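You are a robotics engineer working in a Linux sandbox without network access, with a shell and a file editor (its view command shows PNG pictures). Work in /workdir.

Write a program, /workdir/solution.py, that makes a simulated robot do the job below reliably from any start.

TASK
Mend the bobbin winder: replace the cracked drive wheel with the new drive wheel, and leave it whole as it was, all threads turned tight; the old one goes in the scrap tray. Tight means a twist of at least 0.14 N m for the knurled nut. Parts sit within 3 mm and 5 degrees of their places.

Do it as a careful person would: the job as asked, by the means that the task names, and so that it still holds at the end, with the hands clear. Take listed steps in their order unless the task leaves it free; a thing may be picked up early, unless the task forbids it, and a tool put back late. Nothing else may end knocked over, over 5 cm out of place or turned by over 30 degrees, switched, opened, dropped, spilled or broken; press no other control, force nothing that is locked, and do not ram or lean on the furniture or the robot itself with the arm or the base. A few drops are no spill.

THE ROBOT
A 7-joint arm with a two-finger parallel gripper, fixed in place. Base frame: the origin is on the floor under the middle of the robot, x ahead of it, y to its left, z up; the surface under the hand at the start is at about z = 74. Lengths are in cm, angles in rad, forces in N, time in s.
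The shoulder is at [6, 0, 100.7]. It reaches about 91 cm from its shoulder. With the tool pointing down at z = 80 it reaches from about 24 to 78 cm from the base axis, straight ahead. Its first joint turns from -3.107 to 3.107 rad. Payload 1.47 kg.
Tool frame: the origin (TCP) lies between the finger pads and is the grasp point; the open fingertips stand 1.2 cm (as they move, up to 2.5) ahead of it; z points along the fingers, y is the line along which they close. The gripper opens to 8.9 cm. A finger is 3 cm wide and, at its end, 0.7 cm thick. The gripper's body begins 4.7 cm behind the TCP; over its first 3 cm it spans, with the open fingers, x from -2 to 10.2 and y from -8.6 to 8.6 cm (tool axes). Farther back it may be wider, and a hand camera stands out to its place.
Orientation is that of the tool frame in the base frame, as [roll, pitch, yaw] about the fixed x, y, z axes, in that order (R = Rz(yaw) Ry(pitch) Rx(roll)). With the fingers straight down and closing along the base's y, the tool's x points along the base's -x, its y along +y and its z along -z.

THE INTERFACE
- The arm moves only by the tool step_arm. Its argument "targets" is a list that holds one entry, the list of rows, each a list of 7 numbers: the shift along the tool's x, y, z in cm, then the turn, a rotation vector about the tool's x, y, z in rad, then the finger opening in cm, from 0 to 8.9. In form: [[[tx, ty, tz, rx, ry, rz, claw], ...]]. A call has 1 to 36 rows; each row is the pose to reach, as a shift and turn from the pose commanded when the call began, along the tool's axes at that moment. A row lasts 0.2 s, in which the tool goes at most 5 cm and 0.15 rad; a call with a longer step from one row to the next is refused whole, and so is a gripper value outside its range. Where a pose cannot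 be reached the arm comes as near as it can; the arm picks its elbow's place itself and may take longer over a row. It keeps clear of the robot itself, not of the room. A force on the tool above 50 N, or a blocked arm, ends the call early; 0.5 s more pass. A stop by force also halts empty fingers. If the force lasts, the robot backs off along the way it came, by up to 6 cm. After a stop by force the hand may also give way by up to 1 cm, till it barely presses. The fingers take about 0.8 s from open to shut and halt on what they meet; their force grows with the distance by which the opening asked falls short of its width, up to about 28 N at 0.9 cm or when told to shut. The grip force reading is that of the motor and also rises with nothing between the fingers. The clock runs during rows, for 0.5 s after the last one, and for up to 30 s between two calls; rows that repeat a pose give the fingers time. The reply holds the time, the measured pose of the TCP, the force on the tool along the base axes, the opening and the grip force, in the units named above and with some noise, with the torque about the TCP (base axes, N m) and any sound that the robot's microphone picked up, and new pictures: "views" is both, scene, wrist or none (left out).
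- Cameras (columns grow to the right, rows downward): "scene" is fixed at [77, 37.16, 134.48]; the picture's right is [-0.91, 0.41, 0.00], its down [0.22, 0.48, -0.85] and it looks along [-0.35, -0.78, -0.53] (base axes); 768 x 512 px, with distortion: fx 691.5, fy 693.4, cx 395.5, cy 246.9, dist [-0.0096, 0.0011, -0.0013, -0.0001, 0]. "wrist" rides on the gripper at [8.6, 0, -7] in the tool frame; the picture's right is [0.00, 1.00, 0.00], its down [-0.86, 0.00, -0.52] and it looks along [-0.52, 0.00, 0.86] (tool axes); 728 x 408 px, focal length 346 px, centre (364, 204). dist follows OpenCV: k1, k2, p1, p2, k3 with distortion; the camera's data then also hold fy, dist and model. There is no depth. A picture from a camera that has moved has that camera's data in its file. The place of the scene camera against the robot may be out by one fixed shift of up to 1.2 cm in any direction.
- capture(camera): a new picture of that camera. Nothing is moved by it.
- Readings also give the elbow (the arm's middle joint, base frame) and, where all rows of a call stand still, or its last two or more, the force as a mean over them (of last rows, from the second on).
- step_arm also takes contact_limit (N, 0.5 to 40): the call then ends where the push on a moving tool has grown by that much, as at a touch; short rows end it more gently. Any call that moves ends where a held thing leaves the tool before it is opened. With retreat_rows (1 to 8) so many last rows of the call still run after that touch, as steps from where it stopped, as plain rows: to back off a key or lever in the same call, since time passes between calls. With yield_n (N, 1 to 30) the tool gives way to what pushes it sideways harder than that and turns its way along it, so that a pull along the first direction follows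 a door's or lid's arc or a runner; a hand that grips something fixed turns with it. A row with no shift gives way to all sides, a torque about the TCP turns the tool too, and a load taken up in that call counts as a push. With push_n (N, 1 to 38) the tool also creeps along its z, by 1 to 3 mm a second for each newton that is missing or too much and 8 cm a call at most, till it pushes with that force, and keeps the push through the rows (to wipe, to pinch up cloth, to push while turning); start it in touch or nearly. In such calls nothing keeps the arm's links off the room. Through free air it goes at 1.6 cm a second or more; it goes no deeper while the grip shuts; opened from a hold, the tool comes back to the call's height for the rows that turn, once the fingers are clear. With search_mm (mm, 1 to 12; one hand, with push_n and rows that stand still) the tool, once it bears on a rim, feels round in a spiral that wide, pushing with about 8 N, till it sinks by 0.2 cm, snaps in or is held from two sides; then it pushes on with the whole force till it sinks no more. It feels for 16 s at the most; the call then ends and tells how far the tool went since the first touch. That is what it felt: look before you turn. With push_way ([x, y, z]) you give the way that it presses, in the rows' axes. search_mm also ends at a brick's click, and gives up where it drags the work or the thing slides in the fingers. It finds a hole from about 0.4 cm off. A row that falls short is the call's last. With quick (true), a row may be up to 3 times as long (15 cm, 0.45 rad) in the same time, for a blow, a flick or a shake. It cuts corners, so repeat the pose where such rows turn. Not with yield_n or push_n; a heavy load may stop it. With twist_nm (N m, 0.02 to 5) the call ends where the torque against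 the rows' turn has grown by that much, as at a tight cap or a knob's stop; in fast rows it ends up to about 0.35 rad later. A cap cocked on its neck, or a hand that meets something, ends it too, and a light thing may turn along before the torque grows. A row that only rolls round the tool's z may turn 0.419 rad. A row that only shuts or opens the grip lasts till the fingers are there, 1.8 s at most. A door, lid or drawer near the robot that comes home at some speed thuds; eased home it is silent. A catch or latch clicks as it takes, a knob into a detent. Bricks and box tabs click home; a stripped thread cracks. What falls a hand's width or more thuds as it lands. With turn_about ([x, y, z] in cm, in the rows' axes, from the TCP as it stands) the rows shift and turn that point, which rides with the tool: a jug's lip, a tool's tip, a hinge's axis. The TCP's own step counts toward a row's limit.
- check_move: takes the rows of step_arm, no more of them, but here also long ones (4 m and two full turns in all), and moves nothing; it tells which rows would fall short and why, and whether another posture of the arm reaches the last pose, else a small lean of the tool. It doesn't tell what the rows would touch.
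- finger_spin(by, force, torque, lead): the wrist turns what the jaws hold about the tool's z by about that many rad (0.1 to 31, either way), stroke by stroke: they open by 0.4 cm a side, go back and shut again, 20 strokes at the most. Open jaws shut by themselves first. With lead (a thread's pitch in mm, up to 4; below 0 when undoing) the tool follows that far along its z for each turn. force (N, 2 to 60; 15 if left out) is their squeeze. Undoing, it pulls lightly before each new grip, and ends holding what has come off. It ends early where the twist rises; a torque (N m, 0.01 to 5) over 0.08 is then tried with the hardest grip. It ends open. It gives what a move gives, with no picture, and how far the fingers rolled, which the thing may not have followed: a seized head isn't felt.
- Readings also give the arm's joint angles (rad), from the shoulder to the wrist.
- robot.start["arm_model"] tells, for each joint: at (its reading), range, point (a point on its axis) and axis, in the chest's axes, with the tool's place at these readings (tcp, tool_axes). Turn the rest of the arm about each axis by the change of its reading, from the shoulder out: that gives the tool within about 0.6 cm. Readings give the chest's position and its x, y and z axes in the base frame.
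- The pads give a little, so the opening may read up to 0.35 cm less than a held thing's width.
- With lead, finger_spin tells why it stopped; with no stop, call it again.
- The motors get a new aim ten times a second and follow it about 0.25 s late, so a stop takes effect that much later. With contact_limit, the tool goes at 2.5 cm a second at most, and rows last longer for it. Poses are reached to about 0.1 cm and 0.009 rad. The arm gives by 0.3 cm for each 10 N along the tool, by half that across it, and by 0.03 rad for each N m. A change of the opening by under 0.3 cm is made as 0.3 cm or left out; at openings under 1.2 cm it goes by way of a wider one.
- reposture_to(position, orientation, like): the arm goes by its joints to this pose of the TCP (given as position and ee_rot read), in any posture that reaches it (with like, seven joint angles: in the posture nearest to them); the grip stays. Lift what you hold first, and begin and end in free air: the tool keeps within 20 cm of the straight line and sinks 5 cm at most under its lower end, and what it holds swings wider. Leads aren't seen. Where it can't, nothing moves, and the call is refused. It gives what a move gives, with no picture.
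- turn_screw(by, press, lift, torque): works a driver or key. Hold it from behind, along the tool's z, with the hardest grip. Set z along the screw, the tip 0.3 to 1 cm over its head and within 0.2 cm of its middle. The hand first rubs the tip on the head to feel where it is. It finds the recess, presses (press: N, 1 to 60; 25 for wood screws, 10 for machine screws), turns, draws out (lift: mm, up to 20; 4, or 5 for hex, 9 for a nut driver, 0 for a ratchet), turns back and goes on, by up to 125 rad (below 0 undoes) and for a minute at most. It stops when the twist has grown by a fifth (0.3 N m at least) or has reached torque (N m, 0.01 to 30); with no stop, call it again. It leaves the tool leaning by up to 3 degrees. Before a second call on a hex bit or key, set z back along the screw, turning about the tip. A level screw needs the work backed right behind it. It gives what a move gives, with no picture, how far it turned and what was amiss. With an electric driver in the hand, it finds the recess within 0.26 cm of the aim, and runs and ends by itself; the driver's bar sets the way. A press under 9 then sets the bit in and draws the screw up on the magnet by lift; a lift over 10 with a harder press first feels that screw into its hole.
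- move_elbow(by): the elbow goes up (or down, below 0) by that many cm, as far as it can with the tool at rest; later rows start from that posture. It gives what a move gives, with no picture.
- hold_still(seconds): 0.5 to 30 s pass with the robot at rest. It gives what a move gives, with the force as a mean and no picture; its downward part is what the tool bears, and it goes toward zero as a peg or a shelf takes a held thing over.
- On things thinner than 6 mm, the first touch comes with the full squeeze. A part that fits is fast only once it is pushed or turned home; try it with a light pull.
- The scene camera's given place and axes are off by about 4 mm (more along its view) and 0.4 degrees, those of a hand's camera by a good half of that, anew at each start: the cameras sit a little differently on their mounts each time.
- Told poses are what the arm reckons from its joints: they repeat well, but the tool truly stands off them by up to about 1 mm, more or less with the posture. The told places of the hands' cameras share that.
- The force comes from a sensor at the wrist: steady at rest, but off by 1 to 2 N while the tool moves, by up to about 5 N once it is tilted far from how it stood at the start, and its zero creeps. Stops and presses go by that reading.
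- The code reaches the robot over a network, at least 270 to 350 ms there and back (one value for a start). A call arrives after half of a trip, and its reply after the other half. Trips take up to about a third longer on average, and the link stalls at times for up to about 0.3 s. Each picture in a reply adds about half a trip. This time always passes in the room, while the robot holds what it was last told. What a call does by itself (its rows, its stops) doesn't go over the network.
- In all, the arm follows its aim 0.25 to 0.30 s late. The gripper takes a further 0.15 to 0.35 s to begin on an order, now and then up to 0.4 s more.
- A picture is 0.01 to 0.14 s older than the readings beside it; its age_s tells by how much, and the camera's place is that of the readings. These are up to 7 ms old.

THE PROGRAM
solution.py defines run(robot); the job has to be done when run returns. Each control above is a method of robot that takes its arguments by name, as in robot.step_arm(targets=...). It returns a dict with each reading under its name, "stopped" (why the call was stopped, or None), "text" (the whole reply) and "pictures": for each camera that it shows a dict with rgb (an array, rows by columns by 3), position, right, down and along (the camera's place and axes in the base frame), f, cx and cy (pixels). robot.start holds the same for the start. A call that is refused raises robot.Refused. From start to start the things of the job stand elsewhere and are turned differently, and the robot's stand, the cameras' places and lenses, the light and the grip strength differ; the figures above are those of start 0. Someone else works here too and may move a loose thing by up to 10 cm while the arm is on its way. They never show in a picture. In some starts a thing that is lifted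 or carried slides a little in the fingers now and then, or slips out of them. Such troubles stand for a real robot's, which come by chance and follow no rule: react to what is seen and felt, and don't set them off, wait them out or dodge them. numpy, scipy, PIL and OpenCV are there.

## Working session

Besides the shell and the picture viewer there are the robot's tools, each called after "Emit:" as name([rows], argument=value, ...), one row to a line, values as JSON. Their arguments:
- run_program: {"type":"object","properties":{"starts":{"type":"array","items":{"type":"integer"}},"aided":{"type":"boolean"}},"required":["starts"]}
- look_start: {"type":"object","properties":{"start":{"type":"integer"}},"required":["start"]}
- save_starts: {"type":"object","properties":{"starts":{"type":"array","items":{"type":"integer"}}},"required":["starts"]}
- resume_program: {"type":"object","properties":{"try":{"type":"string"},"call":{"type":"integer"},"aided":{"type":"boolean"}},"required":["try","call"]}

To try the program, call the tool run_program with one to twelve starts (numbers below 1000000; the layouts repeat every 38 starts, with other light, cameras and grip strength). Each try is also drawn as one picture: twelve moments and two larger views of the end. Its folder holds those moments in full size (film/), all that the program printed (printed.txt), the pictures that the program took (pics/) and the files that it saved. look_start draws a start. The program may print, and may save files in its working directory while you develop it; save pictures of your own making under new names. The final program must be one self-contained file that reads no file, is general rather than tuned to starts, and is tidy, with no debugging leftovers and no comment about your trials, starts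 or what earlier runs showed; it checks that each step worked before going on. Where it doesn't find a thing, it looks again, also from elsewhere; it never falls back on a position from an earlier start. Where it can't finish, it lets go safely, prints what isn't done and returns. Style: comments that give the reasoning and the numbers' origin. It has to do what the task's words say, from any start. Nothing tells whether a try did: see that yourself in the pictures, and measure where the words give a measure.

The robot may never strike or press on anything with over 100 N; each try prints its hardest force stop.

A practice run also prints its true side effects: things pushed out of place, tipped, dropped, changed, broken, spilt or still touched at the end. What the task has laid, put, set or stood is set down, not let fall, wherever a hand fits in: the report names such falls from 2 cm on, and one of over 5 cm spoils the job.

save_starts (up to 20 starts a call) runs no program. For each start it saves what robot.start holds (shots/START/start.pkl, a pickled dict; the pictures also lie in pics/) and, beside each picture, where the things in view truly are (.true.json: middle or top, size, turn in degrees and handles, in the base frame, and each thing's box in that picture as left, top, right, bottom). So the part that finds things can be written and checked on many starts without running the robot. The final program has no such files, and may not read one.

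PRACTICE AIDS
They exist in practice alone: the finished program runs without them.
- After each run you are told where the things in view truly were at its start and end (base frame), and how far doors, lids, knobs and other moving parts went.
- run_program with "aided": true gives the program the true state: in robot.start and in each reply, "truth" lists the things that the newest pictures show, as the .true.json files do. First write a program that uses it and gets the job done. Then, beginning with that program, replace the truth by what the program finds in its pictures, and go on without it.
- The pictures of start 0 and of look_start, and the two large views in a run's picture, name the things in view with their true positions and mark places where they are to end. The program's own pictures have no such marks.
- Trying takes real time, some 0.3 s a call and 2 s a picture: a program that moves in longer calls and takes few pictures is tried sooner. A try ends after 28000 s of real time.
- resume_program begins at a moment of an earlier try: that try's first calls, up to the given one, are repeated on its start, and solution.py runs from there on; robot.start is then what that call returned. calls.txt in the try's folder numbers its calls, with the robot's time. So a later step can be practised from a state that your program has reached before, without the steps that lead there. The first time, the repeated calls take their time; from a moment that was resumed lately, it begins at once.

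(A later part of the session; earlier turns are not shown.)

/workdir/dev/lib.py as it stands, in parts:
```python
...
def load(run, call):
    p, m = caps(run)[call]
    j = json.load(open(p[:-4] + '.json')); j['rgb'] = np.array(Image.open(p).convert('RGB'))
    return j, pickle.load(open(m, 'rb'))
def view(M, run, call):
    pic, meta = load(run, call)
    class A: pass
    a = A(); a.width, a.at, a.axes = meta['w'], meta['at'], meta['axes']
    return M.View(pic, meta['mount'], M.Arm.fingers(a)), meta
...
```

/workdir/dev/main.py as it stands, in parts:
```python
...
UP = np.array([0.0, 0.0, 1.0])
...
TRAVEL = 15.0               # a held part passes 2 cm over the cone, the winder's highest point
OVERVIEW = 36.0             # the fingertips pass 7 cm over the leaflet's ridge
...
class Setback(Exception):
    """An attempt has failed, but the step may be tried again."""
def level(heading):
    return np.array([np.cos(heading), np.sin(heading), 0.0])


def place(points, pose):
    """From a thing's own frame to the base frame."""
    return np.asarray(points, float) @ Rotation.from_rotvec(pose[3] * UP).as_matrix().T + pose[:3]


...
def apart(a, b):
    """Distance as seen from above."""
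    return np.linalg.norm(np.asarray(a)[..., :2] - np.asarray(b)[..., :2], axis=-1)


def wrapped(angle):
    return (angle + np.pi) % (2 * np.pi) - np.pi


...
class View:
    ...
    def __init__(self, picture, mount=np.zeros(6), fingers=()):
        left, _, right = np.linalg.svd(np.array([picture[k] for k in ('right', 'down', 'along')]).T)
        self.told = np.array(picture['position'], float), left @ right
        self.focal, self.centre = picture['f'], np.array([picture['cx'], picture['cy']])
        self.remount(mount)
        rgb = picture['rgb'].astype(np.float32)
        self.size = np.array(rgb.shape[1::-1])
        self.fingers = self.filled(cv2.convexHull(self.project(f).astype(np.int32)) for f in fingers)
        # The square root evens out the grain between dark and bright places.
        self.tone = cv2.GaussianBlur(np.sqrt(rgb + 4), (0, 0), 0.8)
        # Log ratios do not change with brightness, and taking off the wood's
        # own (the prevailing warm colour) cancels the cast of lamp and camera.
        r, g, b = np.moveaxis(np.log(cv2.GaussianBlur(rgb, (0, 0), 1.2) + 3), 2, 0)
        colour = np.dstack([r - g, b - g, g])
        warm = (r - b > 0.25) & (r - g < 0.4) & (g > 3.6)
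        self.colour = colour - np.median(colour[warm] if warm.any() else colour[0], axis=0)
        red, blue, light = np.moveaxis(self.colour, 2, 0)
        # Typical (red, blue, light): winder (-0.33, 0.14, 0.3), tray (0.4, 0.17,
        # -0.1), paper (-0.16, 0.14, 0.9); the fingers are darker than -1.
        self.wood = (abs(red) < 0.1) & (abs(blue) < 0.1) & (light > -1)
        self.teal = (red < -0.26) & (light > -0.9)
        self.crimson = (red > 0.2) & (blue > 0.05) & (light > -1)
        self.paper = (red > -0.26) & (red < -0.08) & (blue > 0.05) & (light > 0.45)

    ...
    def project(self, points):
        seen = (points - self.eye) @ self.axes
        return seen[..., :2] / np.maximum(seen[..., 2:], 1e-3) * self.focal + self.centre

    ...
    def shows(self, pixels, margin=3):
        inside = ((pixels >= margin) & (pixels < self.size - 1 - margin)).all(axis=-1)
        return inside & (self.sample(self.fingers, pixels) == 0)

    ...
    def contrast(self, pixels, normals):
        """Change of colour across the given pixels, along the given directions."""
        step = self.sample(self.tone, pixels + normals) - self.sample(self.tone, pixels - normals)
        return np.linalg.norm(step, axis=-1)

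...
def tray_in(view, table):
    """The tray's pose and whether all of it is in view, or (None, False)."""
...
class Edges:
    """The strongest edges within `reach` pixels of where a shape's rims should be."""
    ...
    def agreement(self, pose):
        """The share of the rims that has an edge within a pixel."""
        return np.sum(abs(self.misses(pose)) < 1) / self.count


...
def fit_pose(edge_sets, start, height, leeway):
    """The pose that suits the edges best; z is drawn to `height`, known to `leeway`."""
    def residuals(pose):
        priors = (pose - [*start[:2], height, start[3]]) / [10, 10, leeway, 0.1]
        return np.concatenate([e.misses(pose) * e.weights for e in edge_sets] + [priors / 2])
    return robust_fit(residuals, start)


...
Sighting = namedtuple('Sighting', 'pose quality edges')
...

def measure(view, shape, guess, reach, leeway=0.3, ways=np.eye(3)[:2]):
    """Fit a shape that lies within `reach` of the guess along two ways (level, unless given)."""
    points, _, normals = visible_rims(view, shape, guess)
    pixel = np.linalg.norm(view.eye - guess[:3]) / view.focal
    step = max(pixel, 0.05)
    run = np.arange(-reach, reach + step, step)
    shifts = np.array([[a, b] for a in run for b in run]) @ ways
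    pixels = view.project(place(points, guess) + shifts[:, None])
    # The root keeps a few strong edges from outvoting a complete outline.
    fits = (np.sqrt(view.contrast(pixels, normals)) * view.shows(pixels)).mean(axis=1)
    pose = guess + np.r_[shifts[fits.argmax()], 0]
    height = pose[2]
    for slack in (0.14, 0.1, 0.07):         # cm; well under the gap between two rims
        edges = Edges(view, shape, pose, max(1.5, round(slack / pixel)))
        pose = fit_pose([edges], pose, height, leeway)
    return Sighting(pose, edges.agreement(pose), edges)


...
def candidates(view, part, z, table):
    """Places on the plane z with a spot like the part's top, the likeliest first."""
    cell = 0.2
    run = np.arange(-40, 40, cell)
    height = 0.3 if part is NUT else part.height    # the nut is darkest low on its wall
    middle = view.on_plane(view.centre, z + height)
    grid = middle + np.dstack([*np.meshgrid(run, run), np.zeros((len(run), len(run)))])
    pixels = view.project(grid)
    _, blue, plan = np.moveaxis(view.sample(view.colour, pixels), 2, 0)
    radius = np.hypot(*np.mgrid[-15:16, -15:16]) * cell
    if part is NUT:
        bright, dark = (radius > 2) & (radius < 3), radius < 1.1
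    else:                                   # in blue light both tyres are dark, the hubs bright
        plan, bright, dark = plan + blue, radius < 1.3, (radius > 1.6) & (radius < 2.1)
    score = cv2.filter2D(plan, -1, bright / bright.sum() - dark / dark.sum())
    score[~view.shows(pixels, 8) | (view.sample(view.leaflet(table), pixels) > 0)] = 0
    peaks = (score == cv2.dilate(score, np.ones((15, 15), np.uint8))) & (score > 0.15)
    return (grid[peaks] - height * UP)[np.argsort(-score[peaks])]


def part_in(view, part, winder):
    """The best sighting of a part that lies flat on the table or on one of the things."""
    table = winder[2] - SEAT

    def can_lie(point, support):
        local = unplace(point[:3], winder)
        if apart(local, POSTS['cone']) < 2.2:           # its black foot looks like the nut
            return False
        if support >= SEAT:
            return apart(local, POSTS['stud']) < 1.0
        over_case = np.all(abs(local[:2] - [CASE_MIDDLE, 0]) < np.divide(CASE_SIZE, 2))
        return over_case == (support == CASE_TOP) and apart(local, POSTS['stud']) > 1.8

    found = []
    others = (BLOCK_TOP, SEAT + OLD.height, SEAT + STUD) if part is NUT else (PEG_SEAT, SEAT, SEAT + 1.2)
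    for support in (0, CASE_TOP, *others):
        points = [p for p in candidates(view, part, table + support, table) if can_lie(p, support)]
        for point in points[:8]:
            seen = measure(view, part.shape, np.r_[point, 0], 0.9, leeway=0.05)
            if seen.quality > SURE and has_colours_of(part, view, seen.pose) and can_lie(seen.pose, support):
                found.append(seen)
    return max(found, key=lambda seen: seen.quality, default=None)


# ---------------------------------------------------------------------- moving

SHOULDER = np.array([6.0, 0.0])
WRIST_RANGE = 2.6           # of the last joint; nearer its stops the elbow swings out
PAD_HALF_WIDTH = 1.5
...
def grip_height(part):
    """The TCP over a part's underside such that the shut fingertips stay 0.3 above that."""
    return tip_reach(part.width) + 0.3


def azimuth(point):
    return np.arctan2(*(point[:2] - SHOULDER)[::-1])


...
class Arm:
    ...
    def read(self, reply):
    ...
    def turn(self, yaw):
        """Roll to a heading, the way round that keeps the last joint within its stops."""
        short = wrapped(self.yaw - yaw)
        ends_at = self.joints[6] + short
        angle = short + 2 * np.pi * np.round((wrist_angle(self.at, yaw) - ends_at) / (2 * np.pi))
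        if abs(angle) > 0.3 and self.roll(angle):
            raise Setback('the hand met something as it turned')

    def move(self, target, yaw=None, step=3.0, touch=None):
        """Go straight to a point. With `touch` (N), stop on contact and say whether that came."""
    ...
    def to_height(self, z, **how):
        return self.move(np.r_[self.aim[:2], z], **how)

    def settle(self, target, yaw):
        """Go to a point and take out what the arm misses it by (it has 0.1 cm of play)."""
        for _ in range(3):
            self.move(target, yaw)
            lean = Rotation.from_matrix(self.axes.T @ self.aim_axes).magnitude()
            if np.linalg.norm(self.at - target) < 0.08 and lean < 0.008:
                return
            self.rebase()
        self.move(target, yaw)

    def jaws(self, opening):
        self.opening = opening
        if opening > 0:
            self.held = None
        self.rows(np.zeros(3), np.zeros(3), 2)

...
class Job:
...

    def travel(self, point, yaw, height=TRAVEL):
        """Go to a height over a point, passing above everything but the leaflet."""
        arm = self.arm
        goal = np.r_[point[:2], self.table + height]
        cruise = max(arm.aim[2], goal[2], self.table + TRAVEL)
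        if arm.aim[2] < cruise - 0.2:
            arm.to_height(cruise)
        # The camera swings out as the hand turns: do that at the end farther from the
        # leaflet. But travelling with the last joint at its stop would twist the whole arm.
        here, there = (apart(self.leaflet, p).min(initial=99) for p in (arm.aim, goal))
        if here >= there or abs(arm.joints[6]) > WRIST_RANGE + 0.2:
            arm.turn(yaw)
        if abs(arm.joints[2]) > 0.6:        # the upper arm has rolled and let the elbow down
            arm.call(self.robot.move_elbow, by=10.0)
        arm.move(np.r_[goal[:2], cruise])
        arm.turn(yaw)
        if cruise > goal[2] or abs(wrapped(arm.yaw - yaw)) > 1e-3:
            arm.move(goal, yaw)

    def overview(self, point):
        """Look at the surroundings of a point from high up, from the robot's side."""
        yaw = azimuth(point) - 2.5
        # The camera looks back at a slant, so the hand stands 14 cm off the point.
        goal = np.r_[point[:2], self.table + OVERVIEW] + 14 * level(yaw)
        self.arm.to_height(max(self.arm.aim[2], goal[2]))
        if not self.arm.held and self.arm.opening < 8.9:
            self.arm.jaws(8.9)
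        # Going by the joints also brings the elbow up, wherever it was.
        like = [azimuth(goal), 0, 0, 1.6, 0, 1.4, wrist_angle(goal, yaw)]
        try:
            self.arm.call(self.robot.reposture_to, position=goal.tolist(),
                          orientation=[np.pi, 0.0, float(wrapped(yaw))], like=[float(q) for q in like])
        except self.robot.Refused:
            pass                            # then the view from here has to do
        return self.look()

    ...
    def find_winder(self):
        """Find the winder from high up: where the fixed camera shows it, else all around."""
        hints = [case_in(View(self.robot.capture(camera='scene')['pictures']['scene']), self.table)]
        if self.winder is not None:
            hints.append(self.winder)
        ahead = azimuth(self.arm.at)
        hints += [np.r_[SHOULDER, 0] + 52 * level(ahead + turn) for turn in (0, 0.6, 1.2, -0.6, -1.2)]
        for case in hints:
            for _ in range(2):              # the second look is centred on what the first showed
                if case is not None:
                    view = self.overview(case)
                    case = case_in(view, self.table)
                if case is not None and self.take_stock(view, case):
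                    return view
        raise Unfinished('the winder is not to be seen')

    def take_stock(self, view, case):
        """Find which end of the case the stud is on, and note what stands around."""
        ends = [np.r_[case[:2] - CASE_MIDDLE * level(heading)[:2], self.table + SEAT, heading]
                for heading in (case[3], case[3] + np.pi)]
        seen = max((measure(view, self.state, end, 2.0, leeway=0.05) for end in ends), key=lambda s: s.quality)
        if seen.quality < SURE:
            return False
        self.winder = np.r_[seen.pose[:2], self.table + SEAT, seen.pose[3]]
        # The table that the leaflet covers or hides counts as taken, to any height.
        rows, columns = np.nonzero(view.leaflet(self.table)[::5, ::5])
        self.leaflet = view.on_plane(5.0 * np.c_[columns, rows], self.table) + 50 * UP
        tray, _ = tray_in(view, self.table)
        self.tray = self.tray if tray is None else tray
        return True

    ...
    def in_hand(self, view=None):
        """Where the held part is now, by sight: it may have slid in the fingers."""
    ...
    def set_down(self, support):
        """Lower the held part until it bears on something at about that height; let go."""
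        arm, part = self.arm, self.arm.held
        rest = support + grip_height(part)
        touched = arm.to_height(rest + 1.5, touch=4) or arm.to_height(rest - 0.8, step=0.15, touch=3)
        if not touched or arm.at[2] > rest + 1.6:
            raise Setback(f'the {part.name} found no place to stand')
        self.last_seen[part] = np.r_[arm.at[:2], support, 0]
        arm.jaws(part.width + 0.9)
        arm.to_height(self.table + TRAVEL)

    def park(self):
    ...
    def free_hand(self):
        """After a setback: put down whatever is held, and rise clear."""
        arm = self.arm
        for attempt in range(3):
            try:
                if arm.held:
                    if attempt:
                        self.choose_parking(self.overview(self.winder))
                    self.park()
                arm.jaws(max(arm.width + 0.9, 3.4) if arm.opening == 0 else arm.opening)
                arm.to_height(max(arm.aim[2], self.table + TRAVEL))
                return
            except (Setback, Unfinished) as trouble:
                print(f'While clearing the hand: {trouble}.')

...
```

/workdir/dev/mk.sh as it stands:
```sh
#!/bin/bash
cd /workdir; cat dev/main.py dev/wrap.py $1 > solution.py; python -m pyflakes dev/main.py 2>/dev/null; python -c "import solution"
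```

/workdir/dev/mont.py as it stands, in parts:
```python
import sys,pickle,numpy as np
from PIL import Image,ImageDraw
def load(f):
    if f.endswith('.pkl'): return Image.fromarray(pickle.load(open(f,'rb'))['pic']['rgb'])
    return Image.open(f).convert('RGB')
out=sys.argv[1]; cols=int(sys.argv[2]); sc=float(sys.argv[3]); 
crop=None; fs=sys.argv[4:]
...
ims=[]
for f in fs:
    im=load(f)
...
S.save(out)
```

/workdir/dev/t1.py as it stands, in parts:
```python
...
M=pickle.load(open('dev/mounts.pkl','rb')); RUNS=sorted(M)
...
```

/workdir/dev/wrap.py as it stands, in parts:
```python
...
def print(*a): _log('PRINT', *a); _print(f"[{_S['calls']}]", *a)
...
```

View /tmp/a.png

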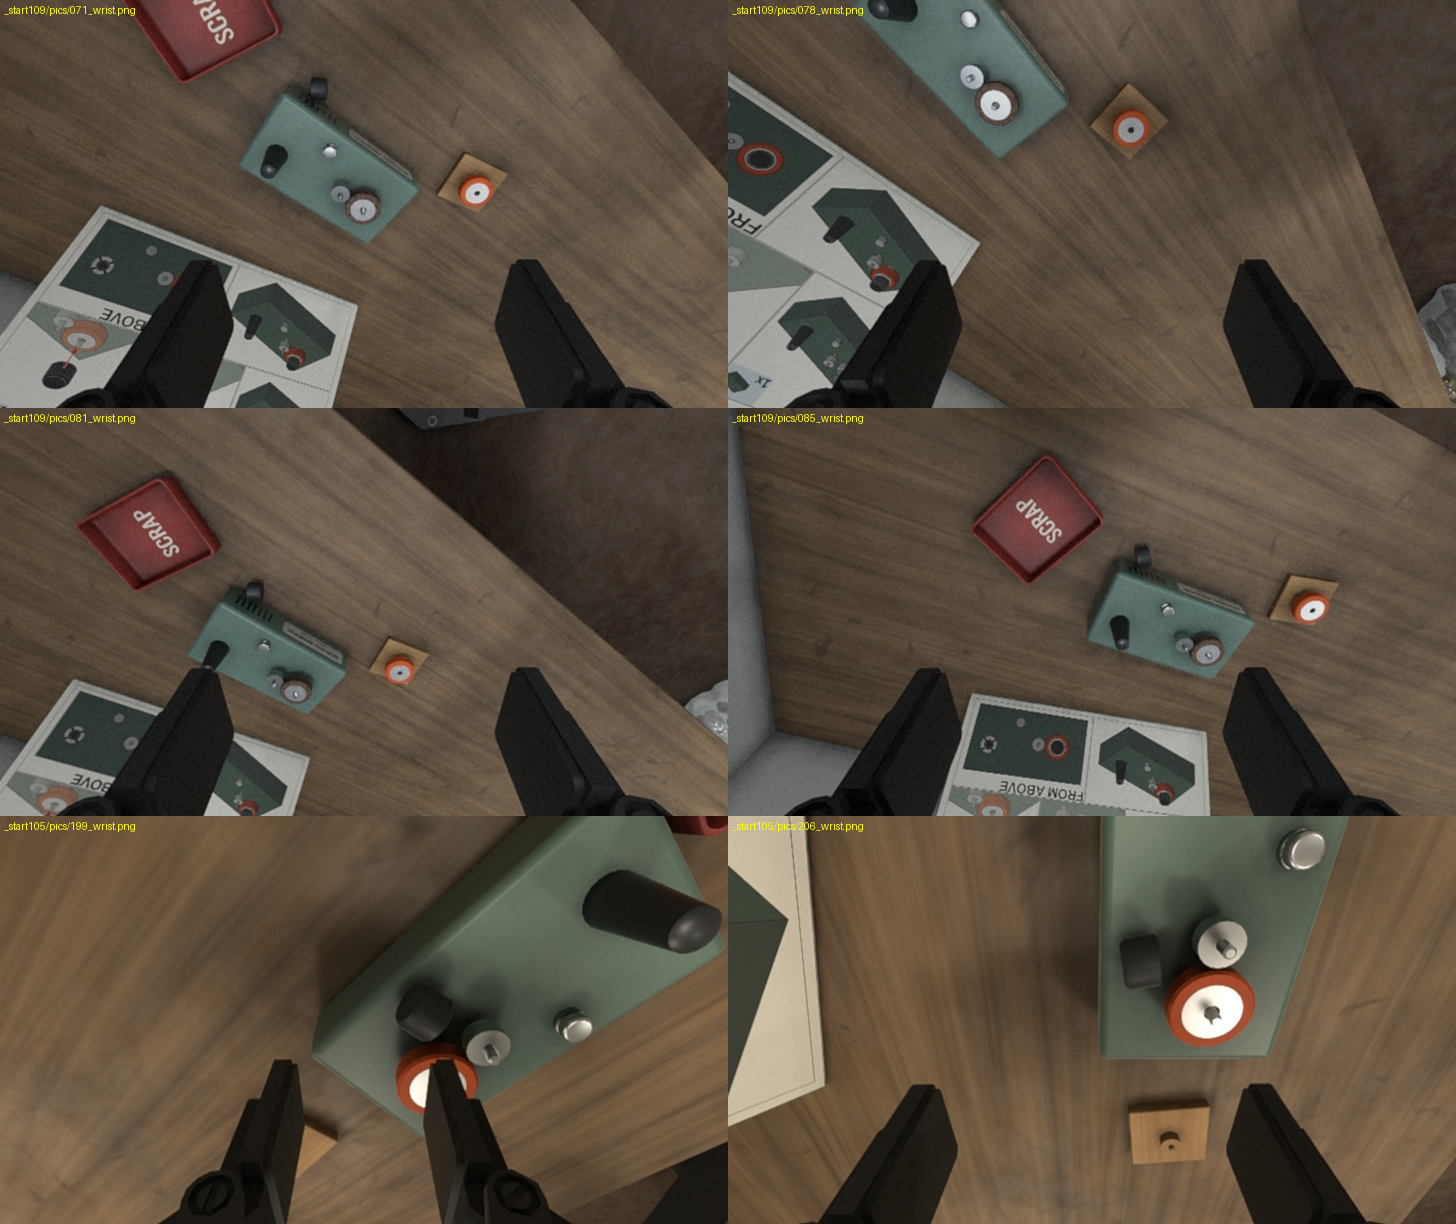

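```bash
cd /workdir && python - <<'EOF'
import sys; sys.path.insert(0,'dev')
import lib, main as M, numpy as np
from PIL import Image
ims=[]
for run,call in [('014_start109',c) for c in (59,62,65,68,71)]+[('014_start105',c) for c in (170,175,182,185,187,190,193)]:
    pic,meta=lib.load(run,call); v,_=lib.view(M,run,call)
    t=meta['truth']['knurled nut']; print(run,call,t)
    p=v.project(np.array(t['centre'])); r=int(2.6*346/np.linalg.norm(v.eye-t['centre']))
    im=Image.fromarray((255*(pic['rgb']/255.)**0.6).astype(np.uint8)).crop((int(p[0])-r,int(p[1])-r,int(p[0])+r,int(p[1])+r)).resize((300,300),Image.BICUBIC); ims.append(im)
S=Image.new('RGB',(1200,900))
for k,im in enumerate(ims): S.paste(im,(300*(k%4),300*(k//4)))
S.save('/tmp/a.png')
EOF
ls shots/34/pics | head; ls runs/014_start109 runs/014_start109/film
```

```text
014_start109 59 {'name': 'knurled nut', 'centre': [32.9, -42.6, 75.2], 'size': [2.6, 2.5, 1.8], 'yaw': -9.0, 'tilt': 90, 'foot_top_z': [74.0, 76.5]}
014_start109 62 {'name': 'knurled nut', 'centre': [32.9, -42.6, 75.2], 'size': [2.6, 2.5, 1.8], 'yaw': -9.0, 'tilt': 90, 'foot_top_z': [74.0, 76.5]}
014_start109 65 {'name': 'knurled nut', 'centre': [32.9, -42.6, 75.2], 'size': [2.6, 2.5, 1.8], 'yaw': -9.0, 'tilt': 90, 'foot_top_z': [74.0, 76.5]}
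014_start109 68 {'name': 'knurled nut', 'centre': [32.9, -42.6, 75.2], 'size': [2.6, 2.5, 1.8], 'yaw': -9.0, 'tilt': 90, 'foot_top_z': [74.0, 76.5]}
014_start109 71 {'name': 'knurled nut', 'centre': [32.9, -42.6, 75.2], 'size': [2.6, 2.5, 1.8], 'yaw': -9.0, 'tilt': 90, 'foot_top_z': [74.0, 76.5]}
014_start105 170 {'name': 'knurled nut', 'centre': [54.4, -36.2, 80.4], 'size': [2.6, 2.5, 1.8], 'yaw': 55.0, 'tilt': 90, 'foot_top_z': [78.7, 82.2]}
014_start105 175 {'name': 'knurled nut', 'centre': [54.4, -36.2, 80.4], 'size': [2.6, 2.5, 1.8], 'yaw': 55.0, 'tilt': 90, 'foot_top_z': [78.7, 82.2]}
014_start105 182 {'name': 'knurled nut', 'centre': [54.4, -36.2, 80.4], 'size': [2.6, 2.5, 1.8], 'yaw': 55.0, 'tilt': 90, 'foot_top_z': [78.7, 82.2]}
014_start105 185 {'name': 'knurled nut', 'centre': [54.4, -36.2, 80.4], 'size': [2.6, 2.5, 1.8], 'yaw': 55.0, 'tilt': 90, 'foot_top_z': [78.7, 82.2]}
014_start105 187 {'name': 'knurled nut', 'centre': [54.4, -36.2, 80.4], 'size': [2.6, 2.5, 1.8], 'yaw': 55.0, 'tilt': 90, 'foot_top_z': [78.7, 82.2]}
014_start105 190 {'name': 'knurled nut', 'centre': [54.4, -36.2, 80.4], 'size': [2.6, 2.5, 1.8], 'yaw': 55.0, 'tilt': 90, 'foot_top_z': [78.7, 82.2]}
014_start105 193 {'name': 'knurled nut', 'centre': [54.4, -36.2, 80.4], 'size': [2.6, 2.5, 1.8], 'yaw': 55.0, 'tilt': 90, 'foot_top_z': [78.7, 82.2]}
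000_scene.json
000_scene.png
000_scene.true.json
000_wrist.json
000_wrist.png
000_wrist.true.json
runs/014_start109:
calls.txt
film
film.png
joints.txt
log.txt
meta_001.pkl
meta_004.pkl
meta_008.pkl
meta_011.pkl
meta_016.pkl
meta_022.pkl
meta_032.pkl
meta_059.pkl
meta_062.pkl
meta_065.pkl
meta_068.pkl
meta_071.pkl
pics
printed.txt
solution.py

runs/014_start109/film:
00_0s.png
01_0s.png
02_13s.png
03_18s.png
04_31s.png
05_42s.png
06_53s.png
07_122s.png
08_215s.png
09_227s.png
10_253s.png
11_256s.png
```

View /tmp/a.png

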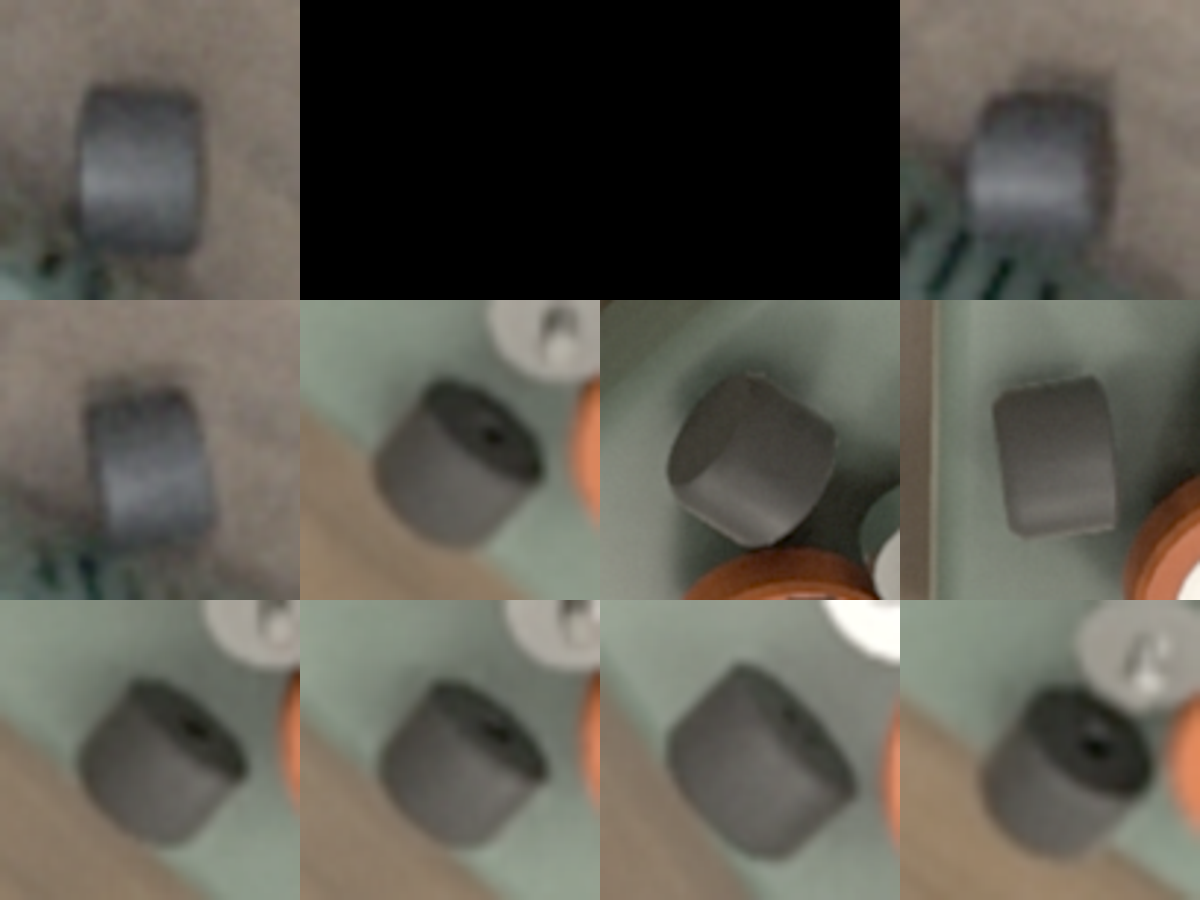

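```bash
cd /workdir && cp dev/main.py dev/main_v1.py && python - <<'EOF'
s=open('dev/main.py').read()
def rep(a,b,n=1):
    global s
    assert s.count(a)==n,(a,s.count(a)); s=s.replace(a,b)
rep("""        self.crimson = (red > 0.2) & (blue > 0.05) & (light > -1)
""","""        shaded_wall = (red > 0.5) & (blue > -0.1)
        self.crimson = (red > 0.2) & (blue > 0.05) & (light > -1) | shaded_wall
""")
rep("""    shifts = np.array([[a, b] for a in run for b in run]) @ ways
    pixels = view.project(place(points, guess) + shifts[:, None])
    # The root keeps a few strong edges from outvoting a complete outline.
    fits = (np.sqrt(view.contrast(pixels, normals)) * view.shows(pixels)).mean(axis=1)
    pose = guess + np.r_[shifts[fits.argmax()], 0]
    height = pose[2]
    for slack in (0.14, 0.1, 0.07):         # cm; well under the gap between two rims
        edges = Edges(view, shape, pose, max(1.5, round(slack / pixel)))
        pose = fit_pose([edges], pose, height, leeway)
    return Sighting(pose, edges.agreement(pose), edges)
""","""    shifts = np.dstack(np.meshgrid(run, run)) @ ways
    pixels = view.project(place(points, guess) + shifts[:, :, None])
    # The root keeps a few strong edges from outvoting a complete outline.
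    fits = (np.sqrt(view.contrast(pixels, normals)) * view.shows(pixels)).mean(axis=-1)
    # Edges in the background can still make a false peak, so several are followed up.
    found = []
    for shift in peaks(shifts, fits, 5)[:4]:
        start = pose = guess + np.r_[shift, 0]
        for slack in (0.14, 0.1, 0.07):     # cm; well under the gap between two rims
            edges = Edges(view, shape, pose, max(1.5, round(slack / pixel)))
            pose = fit_pose([edges], pose, start[2], leeway)
        found.append(Sighting(pose, edges.agreement(pose), edges))
        if found[-1].quality > 0.9:
            break
    return best_of(found)
""")
rep("""def measure(view, shape, guess""","""def best_of(sightings):
    return max(sightings, key=lambda seen: seen.quality, default=None)


def peaks(grid, score, window, least=-np.inf):
    \"\"\"The grid's points that score highest within a window around them, the best first.\"\"\"
    top = (score == cv2.dilate(score, np.ones((window, window), np.uint8))) & (score > least)
    return grid[top][np.argsort(-score[top])]


def measure(view, shape, guess""")
rep("""    peaks = (score == cv2.dilate(score, np.ones((15, 15), np.uint8))) & (score > 0.15)
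    return (grid[peaks] - height * UP)[np.argsort(-score[peaks])]
""","""    return peaks(grid, score, 15, 0.15) - height * UP
""")
rep("    return max(found, key=lambda seen: seen.quality, default=None)\n\n\n# ---","    return best_of(found)\n\n\n# ---")
rep("seen = max((measure(view, self.state, end, 2.0, leeway=0.05) for end in ends), key=lambda s: s.quality)",
    "seen = best_of(measure(view, self.state, end, 2.0, leeway=0.05) for end in ends)")
rep("""SHOULDER = np.array([6.0, 0.0])
""","""SHOULDER = np.array([6.0, 0.0, 100.7])
# From the arm's model: with the fingers down the wrist's centre is 7.6 nearer
# than the TCP and 24.7 above it, and it gets 64.9 from the shoulder at most.
WRIST_IN, WRIST_UP, STRETCH = 7.6, 24.7, 64.5
""")
rep("    return np.arctan2(*(point[:2] - SHOULDER)[::-1])\n","""    return np.arctan2(*(point[:2] - SHOULDER[:2])[::-1])


def under_ceiling(point):
    \"\"\"The point, lowered as far as it must be for the fingers to hang straight down there.\"\"\"
    rise = np.sqrt(max(STRETCH ** 2 - (apart(point, SHOULDER) - WRIST_IN) ** 2, 7.0 ** 2))
    return np.r_[point[:2], min(point[2], SHOULDER[2] + rise - WRIST_UP)]


def drawn_in(point):
    \"\"\"The point, brought as near as it must be for the fingers to hang straight down there.\"\"\"
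    reach = np.sqrt(STRETCH ** 2 - (point[2] + WRIST_UP - SHOULDER[2]) ** 2) + WRIST_IN
    return point - max(apart(point, SHOULDER) - reach, 0) * level(azimuth(point))
""")
rep("np.r_[SHOULDER, 0] + 52","SHOULDER + 52")
rep("""        goal = np.r_[point[:2], self.table + height]
        cruise = max(arm.aim[2], goal[2], self.table + TRAVEL)
        if arm.aim[2] < cruise - 0.2:
            arm.to_height(cruise)
""","""        goal = under_ceiling(np.r_[point[:2], self.table + height])
        cruise = max(arm.aim[2], goal[2], self.table + TRAVEL)
        self.rise(cruise)
""")
rep("""        arm.move(np.r_[goal[:2], cruise])
        arm.turn(yaw)
        if cruise > goal[2] or abs(wrapped(arm.yaw - yaw)) > 1e-3:
""","""        arm.move(under_ceiling(np.r_[goal[:2], cruise]))
        arm.turn(yaw)
        if arm.aim[2] > goal[2] or abs(wrapped(arm.yaw - yaw)) > 1e-3:
""")
rep("""    def travel(self, point""","""    def rise(self, z):
        top = under_ceiling(np.r_[self.arm.aim[:2], z])
        if top[2] > self.arm.aim[2] + 0.2:
            self.arm.move(top)

    def travel(self, point""")
rep("""        goal = np.r_[point[:2], self.table + OVERVIEW] + 14 * level(yaw)
        self.arm.to_height(max(self.arm.aim[2], goal[2]))
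""","""        goal = drawn_in(np.r_[point[:2], self.table + OVERVIEW] + 14 * level(yaw))
        self.rise(self.table + TRAVEL)
        self.arm.move(drawn_in(np.r_[self.arm.aim[:2], goal[2]]))
""")
rep("""        arm.jaws(part.width + 0.9)
        arm.to_height(self.table + TRAVEL)
""","""        arm.jaws(part.width + 0.9)
        self.rise(self.table + TRAVEL)
""")
rep("                arm.to_height(max(arm.aim[2], self.table + TRAVEL))\n","                self.rise(self.table + TRAVEL)\n")
rep("""        for _ in range(3):
            arm.move(arm.aim + self.winder[:3] + height * UP - at)
            at = self.in_hand()
            if apart(at, self.winder) < 0.05:
                break
        return at
""","""        # The arm has 0.1 cm of play, so each round settles for a little less.
        for tolerance in (0.05, 0.07, 0.1, 0.12, 0.15):
            arm.move(arm.aim + self.winder[:3] + height * UP - at)
            at = self.in_hand()
            if apart(at, self.winder) < tolerance:
                return at
        raise Setback(f'the {arm.held.name} does not line up with the stud')
""")
open('dev/main.py','w').write(s)
EOF
cat > dev/t3.py <<'EOF'
"""in-hand fits and tray fits on logged runs"""
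import sys,glob,re,os,time; sys.path.insert(0,'/workdir/dev')
import lib, main as M, numpy as np
np.set_printoptions(precision=2,suppress=True,linewidth=200)
res=[];T=0
for d in sorted(sum((glob.glob('/workdir/runs/'+p) for p in sys.argv[1:]),[])):
    run=os.path.basename(d)
    for l in open(d+'/log.txt'):
        c=int(l.split()[0]) if l.split()[0].isdigit() else 0
        if 'in_hand =' in l or 'askew' in l:
            try: v,meta=lib.view(M,run,c)
            except KeyError: continue
            part=M.NUT if meta['w']<3 else M.NEW
            yaw=np.arctan2(meta['axes'][1,0],meta['axes'][0,0])
            t0=time.time()
            s=M.measure(v,part.shape,np.r_[meta['at']-M.grip_height(part)*M.UP,0],1.2,ways=np.array([M.level(yaw),M.UP])); T=max(T,time.time()-t0)
            t=meta['truth'].get(part.name); e=s.pose[:3]-(np.array(t['centre'])-part.height/2*M.UP) if t else np.zeros(3)
            res.append((s.quality,np.linalg.norm(e[:2]),e[2]))
            if s.quality<.8 or np.linalg.norm(e)>.3: print(run,c,part.name,round(s.quality,2),e)
        if 'tray_in' in l:
            v,meta=lib.view(M,run,c); p,w=M.tray_in(v,74); t=meta['truth'].get('scrap tray')
            if p is not None and t and (not w or M.apart(p,t['centre'])>.6): print(run,c,'tray',w,p[:2]-t['centre'][:2], 'z',meta['at'][2])
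res=np.array(res); print(len(res),res.min(0),res.mean(0),res.max(0),T)
EOF
python dev/t3.py '014*' '013*'; python dev/t1.py | tail -8
```

```text
014_start103 4 tray True [-0.53 -0.3 ] z 110.0
014_start104 4 tray False [ 3.32 -0.38] z 109.97
014_start104 12 tray True [-0.04 -0.64] z 110.0
014_start104 20 tray True [ 0.07 -0.67] z 110.0
014_start104 28 tray True [-0.01 -0.6 ] z 110.03
014_start7 4 tray True [-0.6   0.34] z 110.04
014_start74 118 new drive wheel 0.79 [-0.08 -0.07  0.13]
76 [ 0.79  0.   -0.06] [0.95 0.08 0.07] [1.   0.2  0.16] 0.08925771713256836
start47 [-0.33  0.24] [-0.21  0.15  0.13] -135.0 [0.8  0.22] tray [-0.35  0.3 ] True new (array([-0.44,  0.13,  0.58]), np.float64(0.92)) nut (array([-0.03,  0.02,  1.39]), np.float64(0.87)) None 2.6
start50 [-0.05 -0.29] [ 0.18 -0.27  0.03] -135.0 [0.78 0.2 ] tray [ 0.4  -0.06] True new (array([-0.1 , -0.55,  0.49]), np.float64(0.69)) nut (array([-1.44,  1.27, -1.17]), np.float64(0.87)) None 2.1
start54 [-0.13  0.34] [-0.02  0.21  0.02] -135.0 [0.86 0.21] tray [-0.08  0.41] True new (array([-0.08,  0.21,  0.22]), np.float64(0.79)) nut (array([-0.03,  0.04,  1.38]), np.float64(0.84)) None 2.2
start55 [-0.29  0.3 ] [-0.1   0.32  0.  ] -135.0 [0.86 0.2 ] tray [-0.05  0.41] True new (array([-0.11,  0.15,  0.13]), np.float64(0.88)) nut (array([ 0.49, -0.38,  2.28]), np.float64(0.83)) None 2.8
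start56 [-0.39  0.11] [-0.26  0.05  0.05] -135.0 [0.84 0.2 ] tray [-0.27  0.09] True new (array([-0.41,  0.07,  0.17]), np.float64(0.83)) nut (array([-0.05,  0.03,  1.37]), np.float64(0.87)) None 2.4
start58 [-0.67  0.13] [-0.35  0.11 -0.27] -135.0 [0.87 0.21] tray [0.69 0.6 ] False new (array([-0.57,  0.06, -0.26]), np.float64(0.79)) nut (array([-0.02,  0.04,  1.38]), np.float64(0.83)) None 2.6
start72 [-0.18  0.3 ] [-0.02  0.14  0.  ] -136.0 [0.88 0.19] tray [-0.13  0.52] True new (array([-0.01,  0.15,  0.05]), np.float64(0.79)) nut (array([-0.03,  0.03,  1.38]), np.float64(0.89)) None 2.5
start74 [-0.53 -0.04] [-0.24 -0.09 -0.05] -136.0 [0.89 0.21] tray [0.11 0.1 ] True new (array([ 0.19,  0.01, -0.66]), np.float64(0.79)) nut (array([-0.01,  0.02,  1.38]), np.float64(0.88)) None 2.2
```

```bash
cd /workdir && dev/mk.sh && echo ok
```

```text
ok
```

Emit:
run_program(starts=[47,101,105,110,111,112,113,114,115,116,117,118], aided=true)

```text
start 47: the program ran to its end; ended at 600 s after 182 calls; force stops 0; side effects: none; picture: runs/015_start47/film.png
truly, at the start (base frame, cm): new drive wheel middle [52.5, -31.4, 76.8], turned -51.0 degrees; knurled nut middle [60.5, -39.2, 82.5], turned -135.0 degrees; cracked drive wheel middle [60.5, -39.2, 80.9], turned -135.0 degrees; winder scrap top [42.6, -58.1, 74.4], turned -137.0 degrees; scrap tray middle [42.6, -58.1, 75.5], turned -137.0 degrees; bobbin winder middle [56.9, -42.8, 79.0], turned -135.0 degrees; peg block middle [52.5, -31.4, 75.3], turned -141.0 degrees
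truly, at the end (base frame, cm): new drive wheel middle [60.5, -39.2, 80.9], turned -111.0 degrees; knurled nut middle [60.5, -39.2, 82.5], turned 155.0 degrees; cracked drive wheel middle [42.7, -58.1, 75.1], turned -143.0 degrees; winder scrap top [42.6, -58.1, 74.4], turned -137.0 degrees; bobbin winder middle [56.9, -42.7, 79.0], turned -135.0 degrees; peg block middle [52.5, -31.4, 75.3], turned -141.0 degrees; scrap tray middle [42.6, -58.1, 75.5], turned -137.0 degrees; leaflet middle [67.8, -69.9, 87.3], turned -156.0 degrees
[136] Trying again: the knurled nut slipped out of the fingers.
[182] The new wheel is on, the nut is tight and the cracked wheel is in the scrap tray.

start 101: the program ran to its end; ended at 463 s after 187 calls; force stops 0; side effects: none; picture: runs/015_start101/film.png
truly, at the start (base frame, cm): new drive wheel middle [63.0, -19.5, 76.8], turned -52.0 degrees; knurled nut middle [49.9, -28.6, 82.5], turned -135.0 degrees; cracked drive wheel middle [49.9, -28.6, 80.9], turned -135.0 degrees; winder scrap top [36.4, -48.4, 74.4], turned -144.0 degrees; scrap tray middle [36.4, -48.4, 75.5], turned -144.0 degrees; bobbin winder middle [46.3, -32.2, 79.0], turned -135.0 degrees
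truly, at the end (base frame, cm): new drive wheel middle [37.1, -21.0, 74.7], turned -52.0 degrees; knurled nut middle [44.5, -14.8, 74.9], turned 76.0 degrees; cracked drive wheel middle [36.4, -48.4, 75.1], turned -145.0 degrees; bobbin winder middle [46.3, -32.1, 79.0], turned -135.0 degrees; peg block middle [63.1, -19.6, 75.3], turned -142.0 degrees; scrap tray middle [36.4, -48.4, 75.5], turned -144.0 degrees; leaflet middle [62.9, -56.5, 87.3], turned -125.0 degrees
[118] Trying again: the place is out of reach.
[187] Stopped, as the winder is not to be seen. Not done: fitting the new wheel, tightening the nut.

start 105: the program ran to its end; ended at 578 s after 169 calls; force stops 0; side effects: none; picture: runs/015_start105/film.png
truly, at the start (base frame, cm): new drive wheel middle [64.3, -19.4, 76.8], turned -39.0 degrees; knurled nut middle [53.4, -32.2, 82.5], turned -135.0 degrees; cracked drive wheel middle [53.4, -32.2, 80.9], turned -135.0 degrees; winder scrap top [41.1, -51.7, 74.4], turned -141.0 degrees; bobbin winder middle [49.9, -35.7, 79.0], turned -135.0 degrees; peg block middle [64.3, -19.4, 75.3], turned -129.0 degrees; scrap tray middle [41.1, -51.7, 75.5], turned -141.0 degrees
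truly, at the end (base frame, cm): new drive wheel middle [53.4, -32.1, 80.9], turned -30.0 degrees; knurled nut middle [53.4, -32.1, 82.5], turned 83.0 degrees; bobbin winder middle [49.9, -35.6, 79.0], turned -135.0 degrees; peg block middle [64.4, -19.4, 75.3], turned -129.0 degrees; scrap tray middle [41.1, -51.7, 75.5], turned -141.0 degrees; leaflet middle [66.8, -62.2, 87.3], turned -153.0 degrees
[169] The new wheel is on, the nut is tight and the cracked wheel is in the scrap tray.

start 110: the program ran to its end; ended at 594 s after 178 calls; force stops 0; side effects: none; picture: runs/015_start110/film.png
truly, at the start (base frame, cm): new drive wheel middle [72.0, -27.3, 76.8], turned -29.0 degrees; knurled nut middle [60.5, -32.1, 82.5], turned -135.0 degrees; cracked drive wheel middle [60.5, -32.1, 80.9], turned -135.0 degrees; winder scrap top [42.6, -48.4, 74.4], turned -152.0 degrees; scrap tray middle [42.6, -48.4, 75.5], turned -152.0 degrees
truly, at the end (base frame, cm): new drive wheel middle [60.5, -32.1, 80.9], turned 137.0 degrees; knurled nut middle [60.5, -32.1, 82.5], turned 30.0 degrees; bobbin winder middle [56.9, -35.7, 79.0], turned -135.0 degrees; peg block middle [72.1, -27.3, 75.3], turned -119.0 degrees; scrap tray middle [42.6, -48.4, 75.5], turned -152.0 degrees; leaflet middle [73.9, -57.4, 87.3], turned -114.0 degrees
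[93] Trying again: the place is out of reach.
[95] Trying again: the place is out of reach.
[97] Trying again: the place is out of reach.
[178] The new wheel is on, the nut is tight and the cracked wheel is in the scrap tray.

start 111: the program ran to its end; ended at 556 s after 163 calls; force stops 0; side effects: none; picture: runs/015_start111/film.png
truly, at the start (base frame, cm): new drive wheel middle [69.9, -19.0, 76.8], turned -69.0 degrees; knurled nut middle [56.9, -28.6, 82.5], turned -135.0 degrees; cracked drive wheel middle [56.9, -28.6, 80.9], turned -135.0 degrees; winder scrap top [33.8, -41.1, 74.4], turned -138.0 degrees; scrap tray middle [33.8, -41.1, 75.5], turned -138.0 degrees
truly, at the end (base frame, cm): new drive wheel middle [56.9, -28.6, 80.9], turned -68.0 degrees; knurled nut middle [56.9, -28.6, 82.5], turned 83.0 degrees; cracked drive wheel middle [33.7, -41.2, 75.1], turned -139.0 degrees; winder scrap top [33.8, -41.1, 74.4], turned -138.0 degrees; bobbin winder middle [53.4, -32.1, 79.0], turned -135.0 degrees; peg block middle [69.9, -19.0, 75.3], turned -159.0 degrees; leaflet middle [63.2, -56.5, 87.3], turned -129.0 degrees; scrap tray middle [33.8, -41.1, 75.5], turned -138.0 degrees
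[163] The new wheel is on, the nut is tight and the cracked wheel is in the scrap tray.

start 112: the program ran to its end; ended at 585 s after 183 calls; force stops 0; side effects: none; picture: runs/015_start112/film.png
truly, at the start (base frame, cm): new drive wheel middle [65.6, -24.9, 76.8], turned -54.0 degrees; knurled nut middle [56.9, -35.7, 82.5], turned -135.0 degrees; cracked drive wheel middle [56.9, -35.7, 80.9], turned -135.0 degrees; winder scrap top [34.4, -51.8, 74.4], turned -127.0 degrees; scrap tray middle [34.4, -51.8, 75.5], turned -127.0 degrees; bobbin winder middle [53.4, -39.2, 79.0], turned -135.0 degrees
truly, at the end (base frame, cm): new drive wheel middle [56.9, -35.6, 80.9], turned -54.0 degrees; knurled nut middle [56.9, -35.6, 82.5], turned 67.0 degrees; cracked drive wheel middle [34.3, -51.8, 75.1], turned -117.0 degrees; winder scrap top [34.4, -51.8, 74.4], turned -127.0 degrees; bobbin winder middle [53.4, -39.1, 79.0], turned -135.0 degrees; peg block middle [65.6, -24.9, 75.3], turned -144.0 degrees; leaflet middle [62.7, -64.6, 87.3], turned -138.0 degrees; scrap tray middle [34.4, -51.8, 75.5], turned -127.0 degrees
[134] Trying again: the knurled nut is not where it was.
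[183] The new wheel is on, the nut is tight and the cracked wheel is in the scrap tray.

start 113: the program ran to its end; ended at 650 s after 210 calls; force stops 0; side effects: none; picture: runs/015_start113/film.png
truly, at the start (base frame, cm): new drive wheel middle [44.0, -23.0, 76.8], turned -34.0 degrees; knurled nut middle [49.9, -35.7, 82.5], turned -135.0 degrees; cracked drive wheel middle [49.9, -35.7, 80.9], turned -135.0 degrees; winder scrap top [27.2, -50.6, 74.4], turned -139.0 degrees; scrap tray middle [27.2, -50.6, 75.5], turned -139.0 degrees; peg block middle [44.0, -23.0, 75.3], turned -124.0 degrees; bobbin winder middle [46.3, -39.2, 79.0], turned -135.0 degrees
truly, at the end (base frame, cm): new drive wheel middle [49.8, -35.7, 80.9], turned -34.0 degrees; knurled nut middle [49.8, -35.7, 82.5], turned 82.0 degrees; cracked drive wheel middle [27.2, -50.7, 75.1], turned -139.0 degrees; winder scrap top [27.2, -50.6, 74.4], turned -139.0 degrees; bobbin winder middle [46.3, -39.2, 79.0], turned -135.0 degrees; peg block middle [44.0, -23.0, 75.3], turned -124.0 degrees; scrap tray middle [27.2, -50.6, 75.5], turned -139.0 degrees; leaflet middle [67.4, -62.1, 87.3], turned -123.0 degrees
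[128] Trying again: the knurled nut is not where it was.
[157] Trying again: the knurled nut sits askew in the fingers.
[210] The new wheel is on, the nut is tight and the cracked wheel is in the scrap tray.

start 114: the program ran to its end; ended at 549 s after 160 calls; force stops 0; side effects: none; picture: runs/015_start114/film.png
truly, at the start (base frame, cm): new drive wheel middle [51.3, -13.1, 76.8], turned -73.0 degrees; knurled nut middle [49.9, -28.6, 82.5], turned -135.0 degrees; cracked drive wheel middle [49.9, -28.6, 80.9], turned -135.0 degrees; winder scrap top [32.4, -44.8, 74.4], turned -132.0 degrees; peg block middle [51.3, -13.1, 75.3], turned -163.0 degrees
truly, at the end (base frame, cm): new drive wheel middle [49.8, -28.6, 80.9], turned -68.0 degrees; knurled nut middle [49.8, -28.6, 82.5], turned 90.0 degrees; cracked drive wheel middle [32.4, -44.8, 75.1], turned -131.0 degrees; winder scrap top [32.4, -44.8, 74.4], turned -132.0 degrees; bobbin winder middle [46.3, -32.1, 79.0], turned -135.0 degrees; peg block middle [51.3, -13.1, 75.3], turned -163.0 degrees; scrap tray middle [32.4, -44.8, 75.5], turned -132.0 degrees; leaflet middle [72.1, -46.2, 87.3], turned -150.0 degrees
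[160] The new wheel is on, the nut is tight and the cracked wheel is in the scrap tray.

start 115: the program ran to its end; ended at 551 s after 169 calls; force stops 0; side effects: none; picture: runs/015_start115/film.png
truly, at the start (base frame, cm): new drive wheel middle [63.9, -22.9, 76.8], turned -53.0 degrees; knurled nut middle [60.5, -39.2, 82.5], turned -135.0 degrees; cracked drive wheel middle [60.5, -39.2, 80.9], turned -135.0 degrees; winder scrap top [42.3, -59.9, 74.4], turned -110.0 degrees; scrap tray middle [42.3, -59.9, 75.5], turned -110.0 degrees
truly, at the end (base frame, cm): new drive wheel middle [60.4, -39.1, 80.9], turned -53.0 degrees; knurled nut middle [60.4, -39.1, 82.5], turned 47.0 degrees; bobbin winder middle [56.9, -42.7, 79.0], turned -134.0 degrees; peg block middle [63.9, -22.9, 75.3], turned -143.0 degrees; leaflet middle [80.6, -55.0, 87.3], turned -129.0 degrees; scrap tray middle [42.3, -59.9, 75.5], turned -110.0 degrees
[169] The new wheel is on, the nut is tight and the cracked wheel is in the scrap tray.

start 116: the program ran to its end; ended at 566 s after 163 calls; force stops 0; side effects: none; picture: runs/015_start116/film.png
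truly, at the start (base frame, cm): new drive wheel middle [51.7, -18.2, 76.8], turned -50.0 degrees; knurled nut middle [53.4, -32.2, 82.5], turned -135.0 degrees; cracked drive wheel middle [53.4, -32.2, 80.9], turned -135.0 degrees; winder scrap top [35.4, -53.2, 74.4], turned -141.0 degrees; peg block middle [51.7, -18.2, 75.3], turned -140.0 degrees
truly, at the end (base frame, cm): new drive wheel middle [53.3, -32.1, 80.9], turned -50.0 degrees; knurled nut middle [53.3, -32.1, 82.5], turned 84.0 degrees; cracked drive wheel middle [35.2, -53.2, 75.1], turned -141.0 degrees; winder scrap top [35.4, -53.2, 74.4], turned -141.0 degrees; bobbin winder middle [49.8, -35.6, 79.0], turned -134.0 degrees; leaflet middle [67.8, -45.3, 87.3], turned -136.0 degrees; peg block middle [51.6, -18.1, 75.3], turned -140.0 degrees; scrap tray middle [35.4, -53.2, 75.5], turned -141.0 degrees
[163] The new wheel is on, the nut is tight and the cracked wheel is in the scrap tray.

start 117: the program ran to its end; ended at 561 s after 167 calls; force stops 0; side effects: none; picture: runs/015_start117/film.png
truly, at the start (base frame, cm): new drive wheel middle [60.2, -20.1, 76.8], turned -78.0 degrees; knurled nut middle [49.9, -28.6, 82.5], turned -135.0 degrees; cracked drive wheel middle [49.9, -28.6, 80.9], turned -135.0 degrees; winder scrap top [32.2, -45.9, 74.4], turned -157.0 degrees; scrap tray middle [32.2, -45.9, 75.5], turned -157.0 degrees
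truly, at the end (base frame, cm): new drive wheel middle [49.8, -28.7, 80.9], turned -77.0 degrees; knurled nut middle [49.8, -28.7, 82.5], turned 80.0 degrees; cracked drive wheel middle [32.2, -46.0, 75.1], turned -152.0 degrees; winder scrap top [32.2, -45.9, 74.4], turned -157.0 degrees; bobbin winder middle [46.3, -32.2, 79.0], turned -135.0 degrees; peg block middle [60.2, -20.1, 75.3], turned -168.0 degrees; scrap tray middle [32.2, -45.9, 75.5], turned -157.0 degrees; leaflet middle [60.5, -56.0, 87.3], turned -151.0 degrees
[167] The new wheel is on, the nut is tight and the cracked wheel is in the scrap tray.

start 118: the program ran to its end; ended at 540 s after 162 calls; force stops 0; side effects: none; picture: runs/015_start118/film.png
truly, at the start (base frame, cm): new drive wheel middle [45.5, -15.5, 76.8], turned -70.0 degrees; knurled nut middle [53.4, -25.1, 82.5], turned -135.0 degrees; cracked drive wheel middle [53.4, -25.1, 80.9], turned -135.0 degrees; winder scrap top [41.5, -49.0, 74.4], turned -105.0 degrees; peg block middle [45.5, -15.5, 75.3], turned -160.0 degrees; bobbin winder middle [49.9, -28.6, 79.0], turned -135.0 degrees
truly, at the end (base frame, cm): new drive wheel middle [53.4, -25.1, 80.9], turned -64.0 degrees; knurled nut middle [53.4, -25.1, 82.5], turned 113.0 degrees; cracked drive wheel middle [41.5, -49.1, 75.1], turned -105.0 degrees; winder scrap top [41.5, -49.0, 74.4], turned -105.0 degrees; bobbin winder middle [49.9, -28.6, 79.0], turned -135.0 degrees; peg block middle [45.5, -15.5, 75.3], turned -160.0 degrees; leaflet middle [73.3, -36.2, 87.3], turned -138.0 degrees; scrap tray middle [41.5, -49.0, 75.5], turned -105.0 degrees
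[162] The new wheel is on, the nut is tight and the cracked wheel is in the scrap tray.
```

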